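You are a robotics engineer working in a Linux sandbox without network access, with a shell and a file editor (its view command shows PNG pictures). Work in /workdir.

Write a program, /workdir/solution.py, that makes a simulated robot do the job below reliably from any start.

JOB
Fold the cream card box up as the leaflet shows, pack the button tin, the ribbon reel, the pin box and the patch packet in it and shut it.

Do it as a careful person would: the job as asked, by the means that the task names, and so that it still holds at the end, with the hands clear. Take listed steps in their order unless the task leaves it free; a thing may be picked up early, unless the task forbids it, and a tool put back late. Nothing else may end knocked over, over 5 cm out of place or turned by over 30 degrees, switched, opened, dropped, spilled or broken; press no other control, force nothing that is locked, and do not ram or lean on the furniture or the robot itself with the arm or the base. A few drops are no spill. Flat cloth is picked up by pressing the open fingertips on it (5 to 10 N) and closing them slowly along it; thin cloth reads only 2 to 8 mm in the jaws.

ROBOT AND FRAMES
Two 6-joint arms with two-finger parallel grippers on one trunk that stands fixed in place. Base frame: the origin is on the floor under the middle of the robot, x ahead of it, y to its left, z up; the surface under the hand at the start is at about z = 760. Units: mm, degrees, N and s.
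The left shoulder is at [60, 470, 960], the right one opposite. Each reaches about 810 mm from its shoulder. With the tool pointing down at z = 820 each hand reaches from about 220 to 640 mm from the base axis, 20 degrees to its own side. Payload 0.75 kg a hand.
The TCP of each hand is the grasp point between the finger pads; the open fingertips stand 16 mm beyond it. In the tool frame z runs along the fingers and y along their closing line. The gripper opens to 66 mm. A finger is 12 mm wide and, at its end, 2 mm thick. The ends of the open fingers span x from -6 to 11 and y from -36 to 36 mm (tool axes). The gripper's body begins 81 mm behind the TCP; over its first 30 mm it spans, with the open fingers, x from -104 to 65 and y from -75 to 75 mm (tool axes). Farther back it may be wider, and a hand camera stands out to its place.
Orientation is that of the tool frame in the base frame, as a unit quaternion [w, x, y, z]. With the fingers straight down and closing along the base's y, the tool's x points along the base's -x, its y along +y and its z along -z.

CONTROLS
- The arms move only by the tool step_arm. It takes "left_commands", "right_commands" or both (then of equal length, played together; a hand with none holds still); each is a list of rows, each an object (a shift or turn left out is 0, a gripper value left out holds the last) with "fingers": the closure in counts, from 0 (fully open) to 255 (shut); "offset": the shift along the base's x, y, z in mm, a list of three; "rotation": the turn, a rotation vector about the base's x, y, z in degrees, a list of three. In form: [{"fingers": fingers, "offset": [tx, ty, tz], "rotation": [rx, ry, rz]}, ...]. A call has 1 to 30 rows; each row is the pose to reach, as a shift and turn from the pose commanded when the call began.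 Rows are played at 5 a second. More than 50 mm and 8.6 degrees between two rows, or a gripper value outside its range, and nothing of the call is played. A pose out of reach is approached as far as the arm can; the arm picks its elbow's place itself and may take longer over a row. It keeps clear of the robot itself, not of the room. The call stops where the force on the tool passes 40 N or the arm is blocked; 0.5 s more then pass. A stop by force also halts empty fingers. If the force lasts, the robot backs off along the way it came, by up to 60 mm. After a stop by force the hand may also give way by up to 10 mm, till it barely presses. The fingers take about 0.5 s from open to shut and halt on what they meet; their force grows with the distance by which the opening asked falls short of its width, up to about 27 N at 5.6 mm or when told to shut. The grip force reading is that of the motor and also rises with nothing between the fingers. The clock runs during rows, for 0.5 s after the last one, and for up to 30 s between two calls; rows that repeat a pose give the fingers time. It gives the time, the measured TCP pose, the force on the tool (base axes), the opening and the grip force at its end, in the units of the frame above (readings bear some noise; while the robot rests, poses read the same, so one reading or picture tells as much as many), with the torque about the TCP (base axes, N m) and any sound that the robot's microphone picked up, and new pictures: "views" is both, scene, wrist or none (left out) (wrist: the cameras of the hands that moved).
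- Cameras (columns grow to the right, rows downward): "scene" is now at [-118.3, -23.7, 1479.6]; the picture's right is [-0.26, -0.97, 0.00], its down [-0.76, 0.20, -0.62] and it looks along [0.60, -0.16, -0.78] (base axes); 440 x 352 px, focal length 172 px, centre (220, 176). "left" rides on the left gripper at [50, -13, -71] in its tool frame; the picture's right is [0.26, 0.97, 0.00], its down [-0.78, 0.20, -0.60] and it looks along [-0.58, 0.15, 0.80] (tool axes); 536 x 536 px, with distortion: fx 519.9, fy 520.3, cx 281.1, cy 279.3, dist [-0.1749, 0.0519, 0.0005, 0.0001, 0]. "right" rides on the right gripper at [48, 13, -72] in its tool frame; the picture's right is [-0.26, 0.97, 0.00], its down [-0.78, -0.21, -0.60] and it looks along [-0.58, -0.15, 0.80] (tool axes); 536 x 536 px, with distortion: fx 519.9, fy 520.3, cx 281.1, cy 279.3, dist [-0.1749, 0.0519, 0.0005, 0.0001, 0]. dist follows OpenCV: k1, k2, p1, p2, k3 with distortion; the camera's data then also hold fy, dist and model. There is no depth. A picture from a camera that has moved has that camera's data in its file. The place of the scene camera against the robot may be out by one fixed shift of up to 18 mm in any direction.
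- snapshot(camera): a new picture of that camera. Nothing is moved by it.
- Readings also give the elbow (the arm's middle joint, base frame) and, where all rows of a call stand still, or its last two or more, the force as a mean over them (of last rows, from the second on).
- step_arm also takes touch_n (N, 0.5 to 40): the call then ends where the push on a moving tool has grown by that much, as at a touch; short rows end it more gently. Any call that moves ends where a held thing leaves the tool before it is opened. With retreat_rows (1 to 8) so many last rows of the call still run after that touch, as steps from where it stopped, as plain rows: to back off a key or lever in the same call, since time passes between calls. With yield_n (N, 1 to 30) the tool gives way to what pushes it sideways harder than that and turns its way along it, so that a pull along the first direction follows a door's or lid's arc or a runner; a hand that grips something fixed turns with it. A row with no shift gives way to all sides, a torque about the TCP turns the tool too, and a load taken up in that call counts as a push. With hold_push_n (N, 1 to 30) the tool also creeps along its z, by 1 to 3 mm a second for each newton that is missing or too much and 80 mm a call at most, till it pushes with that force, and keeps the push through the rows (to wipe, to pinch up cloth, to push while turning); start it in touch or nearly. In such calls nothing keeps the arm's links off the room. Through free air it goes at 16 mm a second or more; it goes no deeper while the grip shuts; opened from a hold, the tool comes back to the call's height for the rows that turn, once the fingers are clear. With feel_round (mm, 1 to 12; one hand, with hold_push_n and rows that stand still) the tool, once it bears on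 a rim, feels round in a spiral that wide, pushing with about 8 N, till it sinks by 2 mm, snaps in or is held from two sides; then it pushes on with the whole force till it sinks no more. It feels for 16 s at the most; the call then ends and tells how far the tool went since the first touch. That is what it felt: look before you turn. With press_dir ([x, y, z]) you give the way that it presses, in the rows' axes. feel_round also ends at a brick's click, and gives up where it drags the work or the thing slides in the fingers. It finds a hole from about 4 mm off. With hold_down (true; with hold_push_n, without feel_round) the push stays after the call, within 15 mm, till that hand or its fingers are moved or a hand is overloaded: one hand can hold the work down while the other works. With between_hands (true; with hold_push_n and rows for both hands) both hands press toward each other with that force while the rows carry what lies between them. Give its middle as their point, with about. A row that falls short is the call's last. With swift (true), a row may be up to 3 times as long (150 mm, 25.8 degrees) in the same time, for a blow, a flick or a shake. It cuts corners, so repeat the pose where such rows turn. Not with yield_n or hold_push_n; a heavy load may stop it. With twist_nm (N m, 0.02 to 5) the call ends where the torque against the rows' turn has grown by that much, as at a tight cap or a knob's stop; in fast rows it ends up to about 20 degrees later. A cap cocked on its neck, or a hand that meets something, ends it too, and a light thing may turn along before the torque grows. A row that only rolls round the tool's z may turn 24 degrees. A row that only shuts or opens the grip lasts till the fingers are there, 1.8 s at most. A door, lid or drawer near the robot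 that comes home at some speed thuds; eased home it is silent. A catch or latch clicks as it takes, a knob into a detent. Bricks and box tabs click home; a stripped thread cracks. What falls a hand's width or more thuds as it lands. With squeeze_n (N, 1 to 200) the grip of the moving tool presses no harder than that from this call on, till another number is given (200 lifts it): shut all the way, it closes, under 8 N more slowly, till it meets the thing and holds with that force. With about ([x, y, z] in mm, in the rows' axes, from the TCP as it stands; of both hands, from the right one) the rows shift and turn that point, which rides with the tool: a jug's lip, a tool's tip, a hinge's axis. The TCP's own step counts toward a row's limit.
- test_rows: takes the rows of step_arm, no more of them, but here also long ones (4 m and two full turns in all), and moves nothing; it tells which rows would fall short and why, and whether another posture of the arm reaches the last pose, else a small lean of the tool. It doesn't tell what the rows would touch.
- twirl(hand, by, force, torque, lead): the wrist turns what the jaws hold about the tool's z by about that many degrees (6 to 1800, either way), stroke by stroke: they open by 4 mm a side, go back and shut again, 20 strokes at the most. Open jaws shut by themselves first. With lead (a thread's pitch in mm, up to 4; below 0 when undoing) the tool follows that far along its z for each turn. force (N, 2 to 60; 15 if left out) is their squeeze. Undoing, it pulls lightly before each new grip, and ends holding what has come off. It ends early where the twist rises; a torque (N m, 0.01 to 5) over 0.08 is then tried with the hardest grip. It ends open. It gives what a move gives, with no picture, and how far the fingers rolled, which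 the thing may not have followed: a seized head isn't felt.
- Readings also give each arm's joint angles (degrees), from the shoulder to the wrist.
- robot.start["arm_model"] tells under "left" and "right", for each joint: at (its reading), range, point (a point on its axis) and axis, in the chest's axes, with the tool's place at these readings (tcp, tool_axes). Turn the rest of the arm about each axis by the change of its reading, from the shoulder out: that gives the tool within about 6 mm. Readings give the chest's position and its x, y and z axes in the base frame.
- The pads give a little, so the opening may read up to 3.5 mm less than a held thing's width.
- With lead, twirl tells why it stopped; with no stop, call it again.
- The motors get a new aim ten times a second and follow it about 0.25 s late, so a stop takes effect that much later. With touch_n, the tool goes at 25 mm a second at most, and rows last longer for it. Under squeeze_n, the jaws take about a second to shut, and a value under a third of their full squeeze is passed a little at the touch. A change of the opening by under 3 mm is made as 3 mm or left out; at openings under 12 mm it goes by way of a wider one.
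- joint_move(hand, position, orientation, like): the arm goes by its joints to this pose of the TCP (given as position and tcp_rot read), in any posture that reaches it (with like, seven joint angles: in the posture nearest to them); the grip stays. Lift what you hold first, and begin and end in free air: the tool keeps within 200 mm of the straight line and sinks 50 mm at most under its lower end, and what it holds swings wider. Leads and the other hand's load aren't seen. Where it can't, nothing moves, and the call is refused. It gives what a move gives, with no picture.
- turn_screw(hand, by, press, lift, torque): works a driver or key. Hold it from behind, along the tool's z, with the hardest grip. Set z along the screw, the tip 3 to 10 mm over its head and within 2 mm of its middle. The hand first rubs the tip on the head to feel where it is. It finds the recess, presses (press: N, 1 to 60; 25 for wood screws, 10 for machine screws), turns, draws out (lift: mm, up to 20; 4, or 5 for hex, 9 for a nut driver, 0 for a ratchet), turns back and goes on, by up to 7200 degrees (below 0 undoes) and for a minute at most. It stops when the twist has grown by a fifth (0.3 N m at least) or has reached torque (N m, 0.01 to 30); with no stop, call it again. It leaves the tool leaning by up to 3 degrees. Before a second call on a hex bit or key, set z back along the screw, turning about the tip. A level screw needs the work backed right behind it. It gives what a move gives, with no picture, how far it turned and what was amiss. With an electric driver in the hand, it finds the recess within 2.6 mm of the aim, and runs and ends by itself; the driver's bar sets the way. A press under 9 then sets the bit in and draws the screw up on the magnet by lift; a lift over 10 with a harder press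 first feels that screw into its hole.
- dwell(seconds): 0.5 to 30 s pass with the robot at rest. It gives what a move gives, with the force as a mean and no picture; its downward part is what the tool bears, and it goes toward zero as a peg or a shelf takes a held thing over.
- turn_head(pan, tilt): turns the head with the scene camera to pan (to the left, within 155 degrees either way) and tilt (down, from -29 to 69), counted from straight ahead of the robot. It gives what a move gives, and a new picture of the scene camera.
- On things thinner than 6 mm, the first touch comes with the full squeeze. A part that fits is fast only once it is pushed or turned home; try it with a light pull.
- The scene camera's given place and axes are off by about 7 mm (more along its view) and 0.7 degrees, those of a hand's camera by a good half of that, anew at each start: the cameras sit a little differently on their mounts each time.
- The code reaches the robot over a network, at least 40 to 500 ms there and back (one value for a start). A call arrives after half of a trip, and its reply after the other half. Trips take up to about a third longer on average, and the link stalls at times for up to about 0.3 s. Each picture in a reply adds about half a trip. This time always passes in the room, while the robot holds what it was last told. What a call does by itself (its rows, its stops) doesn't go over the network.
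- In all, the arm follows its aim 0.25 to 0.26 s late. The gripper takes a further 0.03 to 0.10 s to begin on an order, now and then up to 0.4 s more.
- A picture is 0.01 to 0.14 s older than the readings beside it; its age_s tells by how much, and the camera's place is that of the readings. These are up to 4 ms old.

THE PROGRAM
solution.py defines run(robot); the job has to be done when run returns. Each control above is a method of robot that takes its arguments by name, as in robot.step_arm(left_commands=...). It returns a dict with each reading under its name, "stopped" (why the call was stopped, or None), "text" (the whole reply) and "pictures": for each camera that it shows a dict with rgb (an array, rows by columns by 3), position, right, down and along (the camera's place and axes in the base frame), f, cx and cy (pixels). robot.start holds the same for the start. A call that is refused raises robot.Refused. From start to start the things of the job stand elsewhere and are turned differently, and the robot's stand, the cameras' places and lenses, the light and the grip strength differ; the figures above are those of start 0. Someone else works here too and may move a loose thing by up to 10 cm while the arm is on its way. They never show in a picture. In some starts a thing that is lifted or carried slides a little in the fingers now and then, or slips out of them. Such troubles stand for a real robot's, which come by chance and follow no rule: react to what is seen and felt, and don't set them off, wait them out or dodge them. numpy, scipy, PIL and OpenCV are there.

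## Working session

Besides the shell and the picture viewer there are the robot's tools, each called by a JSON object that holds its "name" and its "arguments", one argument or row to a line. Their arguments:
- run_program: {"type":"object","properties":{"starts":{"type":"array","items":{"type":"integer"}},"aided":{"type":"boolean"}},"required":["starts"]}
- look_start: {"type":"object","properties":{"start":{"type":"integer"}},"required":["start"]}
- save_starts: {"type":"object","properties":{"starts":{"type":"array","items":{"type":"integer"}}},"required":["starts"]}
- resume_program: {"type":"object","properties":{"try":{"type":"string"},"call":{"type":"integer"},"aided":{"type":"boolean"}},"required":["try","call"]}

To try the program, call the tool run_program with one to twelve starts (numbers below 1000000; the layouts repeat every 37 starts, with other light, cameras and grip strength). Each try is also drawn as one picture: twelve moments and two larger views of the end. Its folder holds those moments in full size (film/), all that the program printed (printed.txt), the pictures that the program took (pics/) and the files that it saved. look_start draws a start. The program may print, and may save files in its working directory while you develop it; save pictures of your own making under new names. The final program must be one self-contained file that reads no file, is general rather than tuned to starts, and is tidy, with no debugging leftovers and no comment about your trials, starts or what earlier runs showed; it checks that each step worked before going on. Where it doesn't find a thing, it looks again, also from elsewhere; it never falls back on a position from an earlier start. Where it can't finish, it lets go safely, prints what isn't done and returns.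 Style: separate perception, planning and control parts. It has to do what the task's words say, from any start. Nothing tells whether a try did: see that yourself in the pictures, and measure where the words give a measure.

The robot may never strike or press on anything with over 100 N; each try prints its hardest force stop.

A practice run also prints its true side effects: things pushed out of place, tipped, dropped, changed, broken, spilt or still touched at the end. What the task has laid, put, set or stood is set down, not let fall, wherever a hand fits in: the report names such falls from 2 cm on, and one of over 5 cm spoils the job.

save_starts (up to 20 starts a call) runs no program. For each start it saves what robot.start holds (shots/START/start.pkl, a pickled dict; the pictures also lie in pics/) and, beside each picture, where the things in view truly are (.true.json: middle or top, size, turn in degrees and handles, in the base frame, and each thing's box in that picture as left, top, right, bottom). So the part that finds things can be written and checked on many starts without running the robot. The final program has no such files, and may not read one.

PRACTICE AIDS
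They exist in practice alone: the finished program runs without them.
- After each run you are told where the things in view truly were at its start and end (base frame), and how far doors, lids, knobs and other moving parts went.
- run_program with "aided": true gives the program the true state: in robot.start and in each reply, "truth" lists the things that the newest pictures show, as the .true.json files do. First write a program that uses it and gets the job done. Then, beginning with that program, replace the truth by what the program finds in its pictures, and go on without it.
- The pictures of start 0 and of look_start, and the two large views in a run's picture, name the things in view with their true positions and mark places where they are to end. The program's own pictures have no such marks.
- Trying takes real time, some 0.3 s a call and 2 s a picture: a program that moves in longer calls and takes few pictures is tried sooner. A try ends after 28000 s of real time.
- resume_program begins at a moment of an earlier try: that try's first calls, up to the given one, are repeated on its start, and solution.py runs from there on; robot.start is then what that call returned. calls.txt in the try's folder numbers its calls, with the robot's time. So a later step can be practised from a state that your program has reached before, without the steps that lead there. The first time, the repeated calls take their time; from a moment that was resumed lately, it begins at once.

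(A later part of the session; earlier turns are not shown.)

View /workdir/v/a.png

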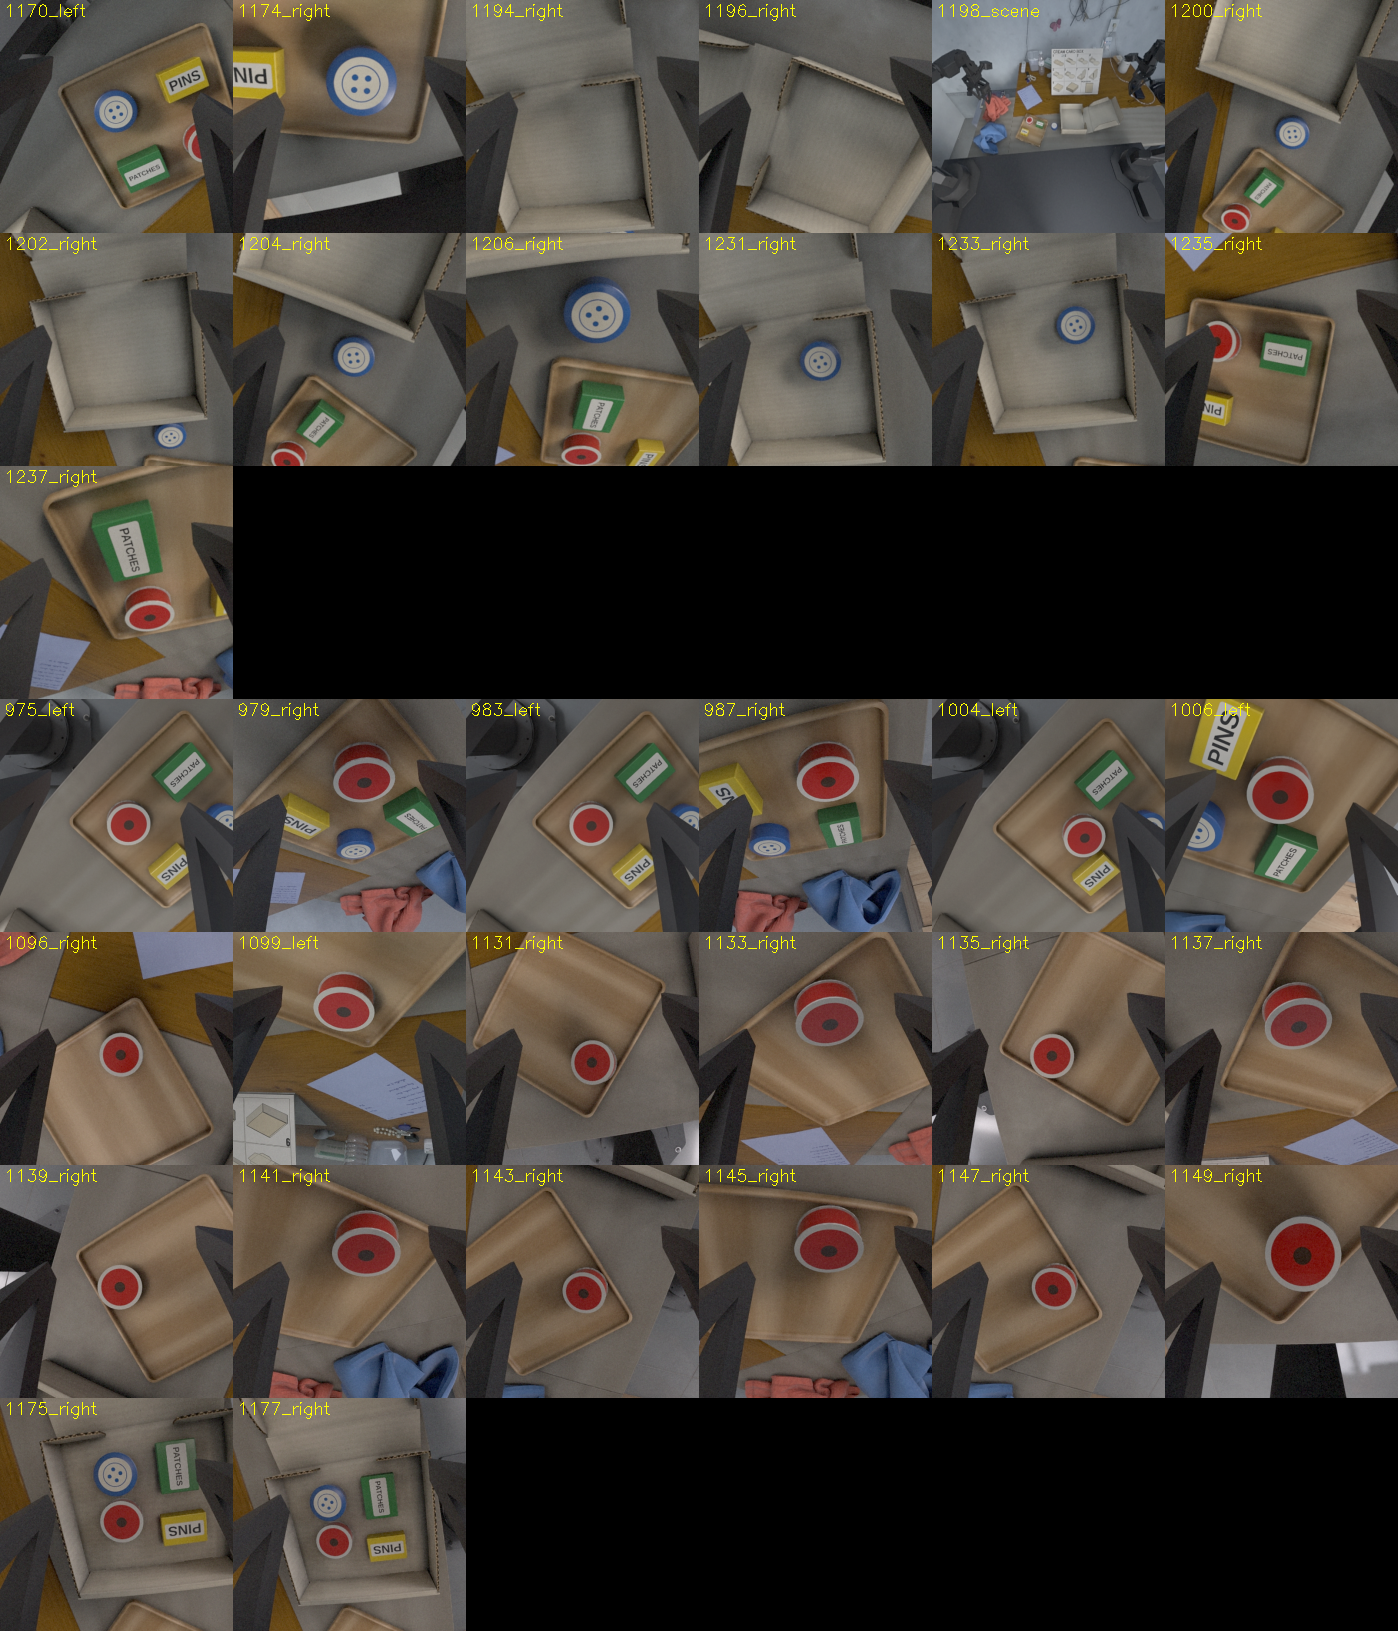

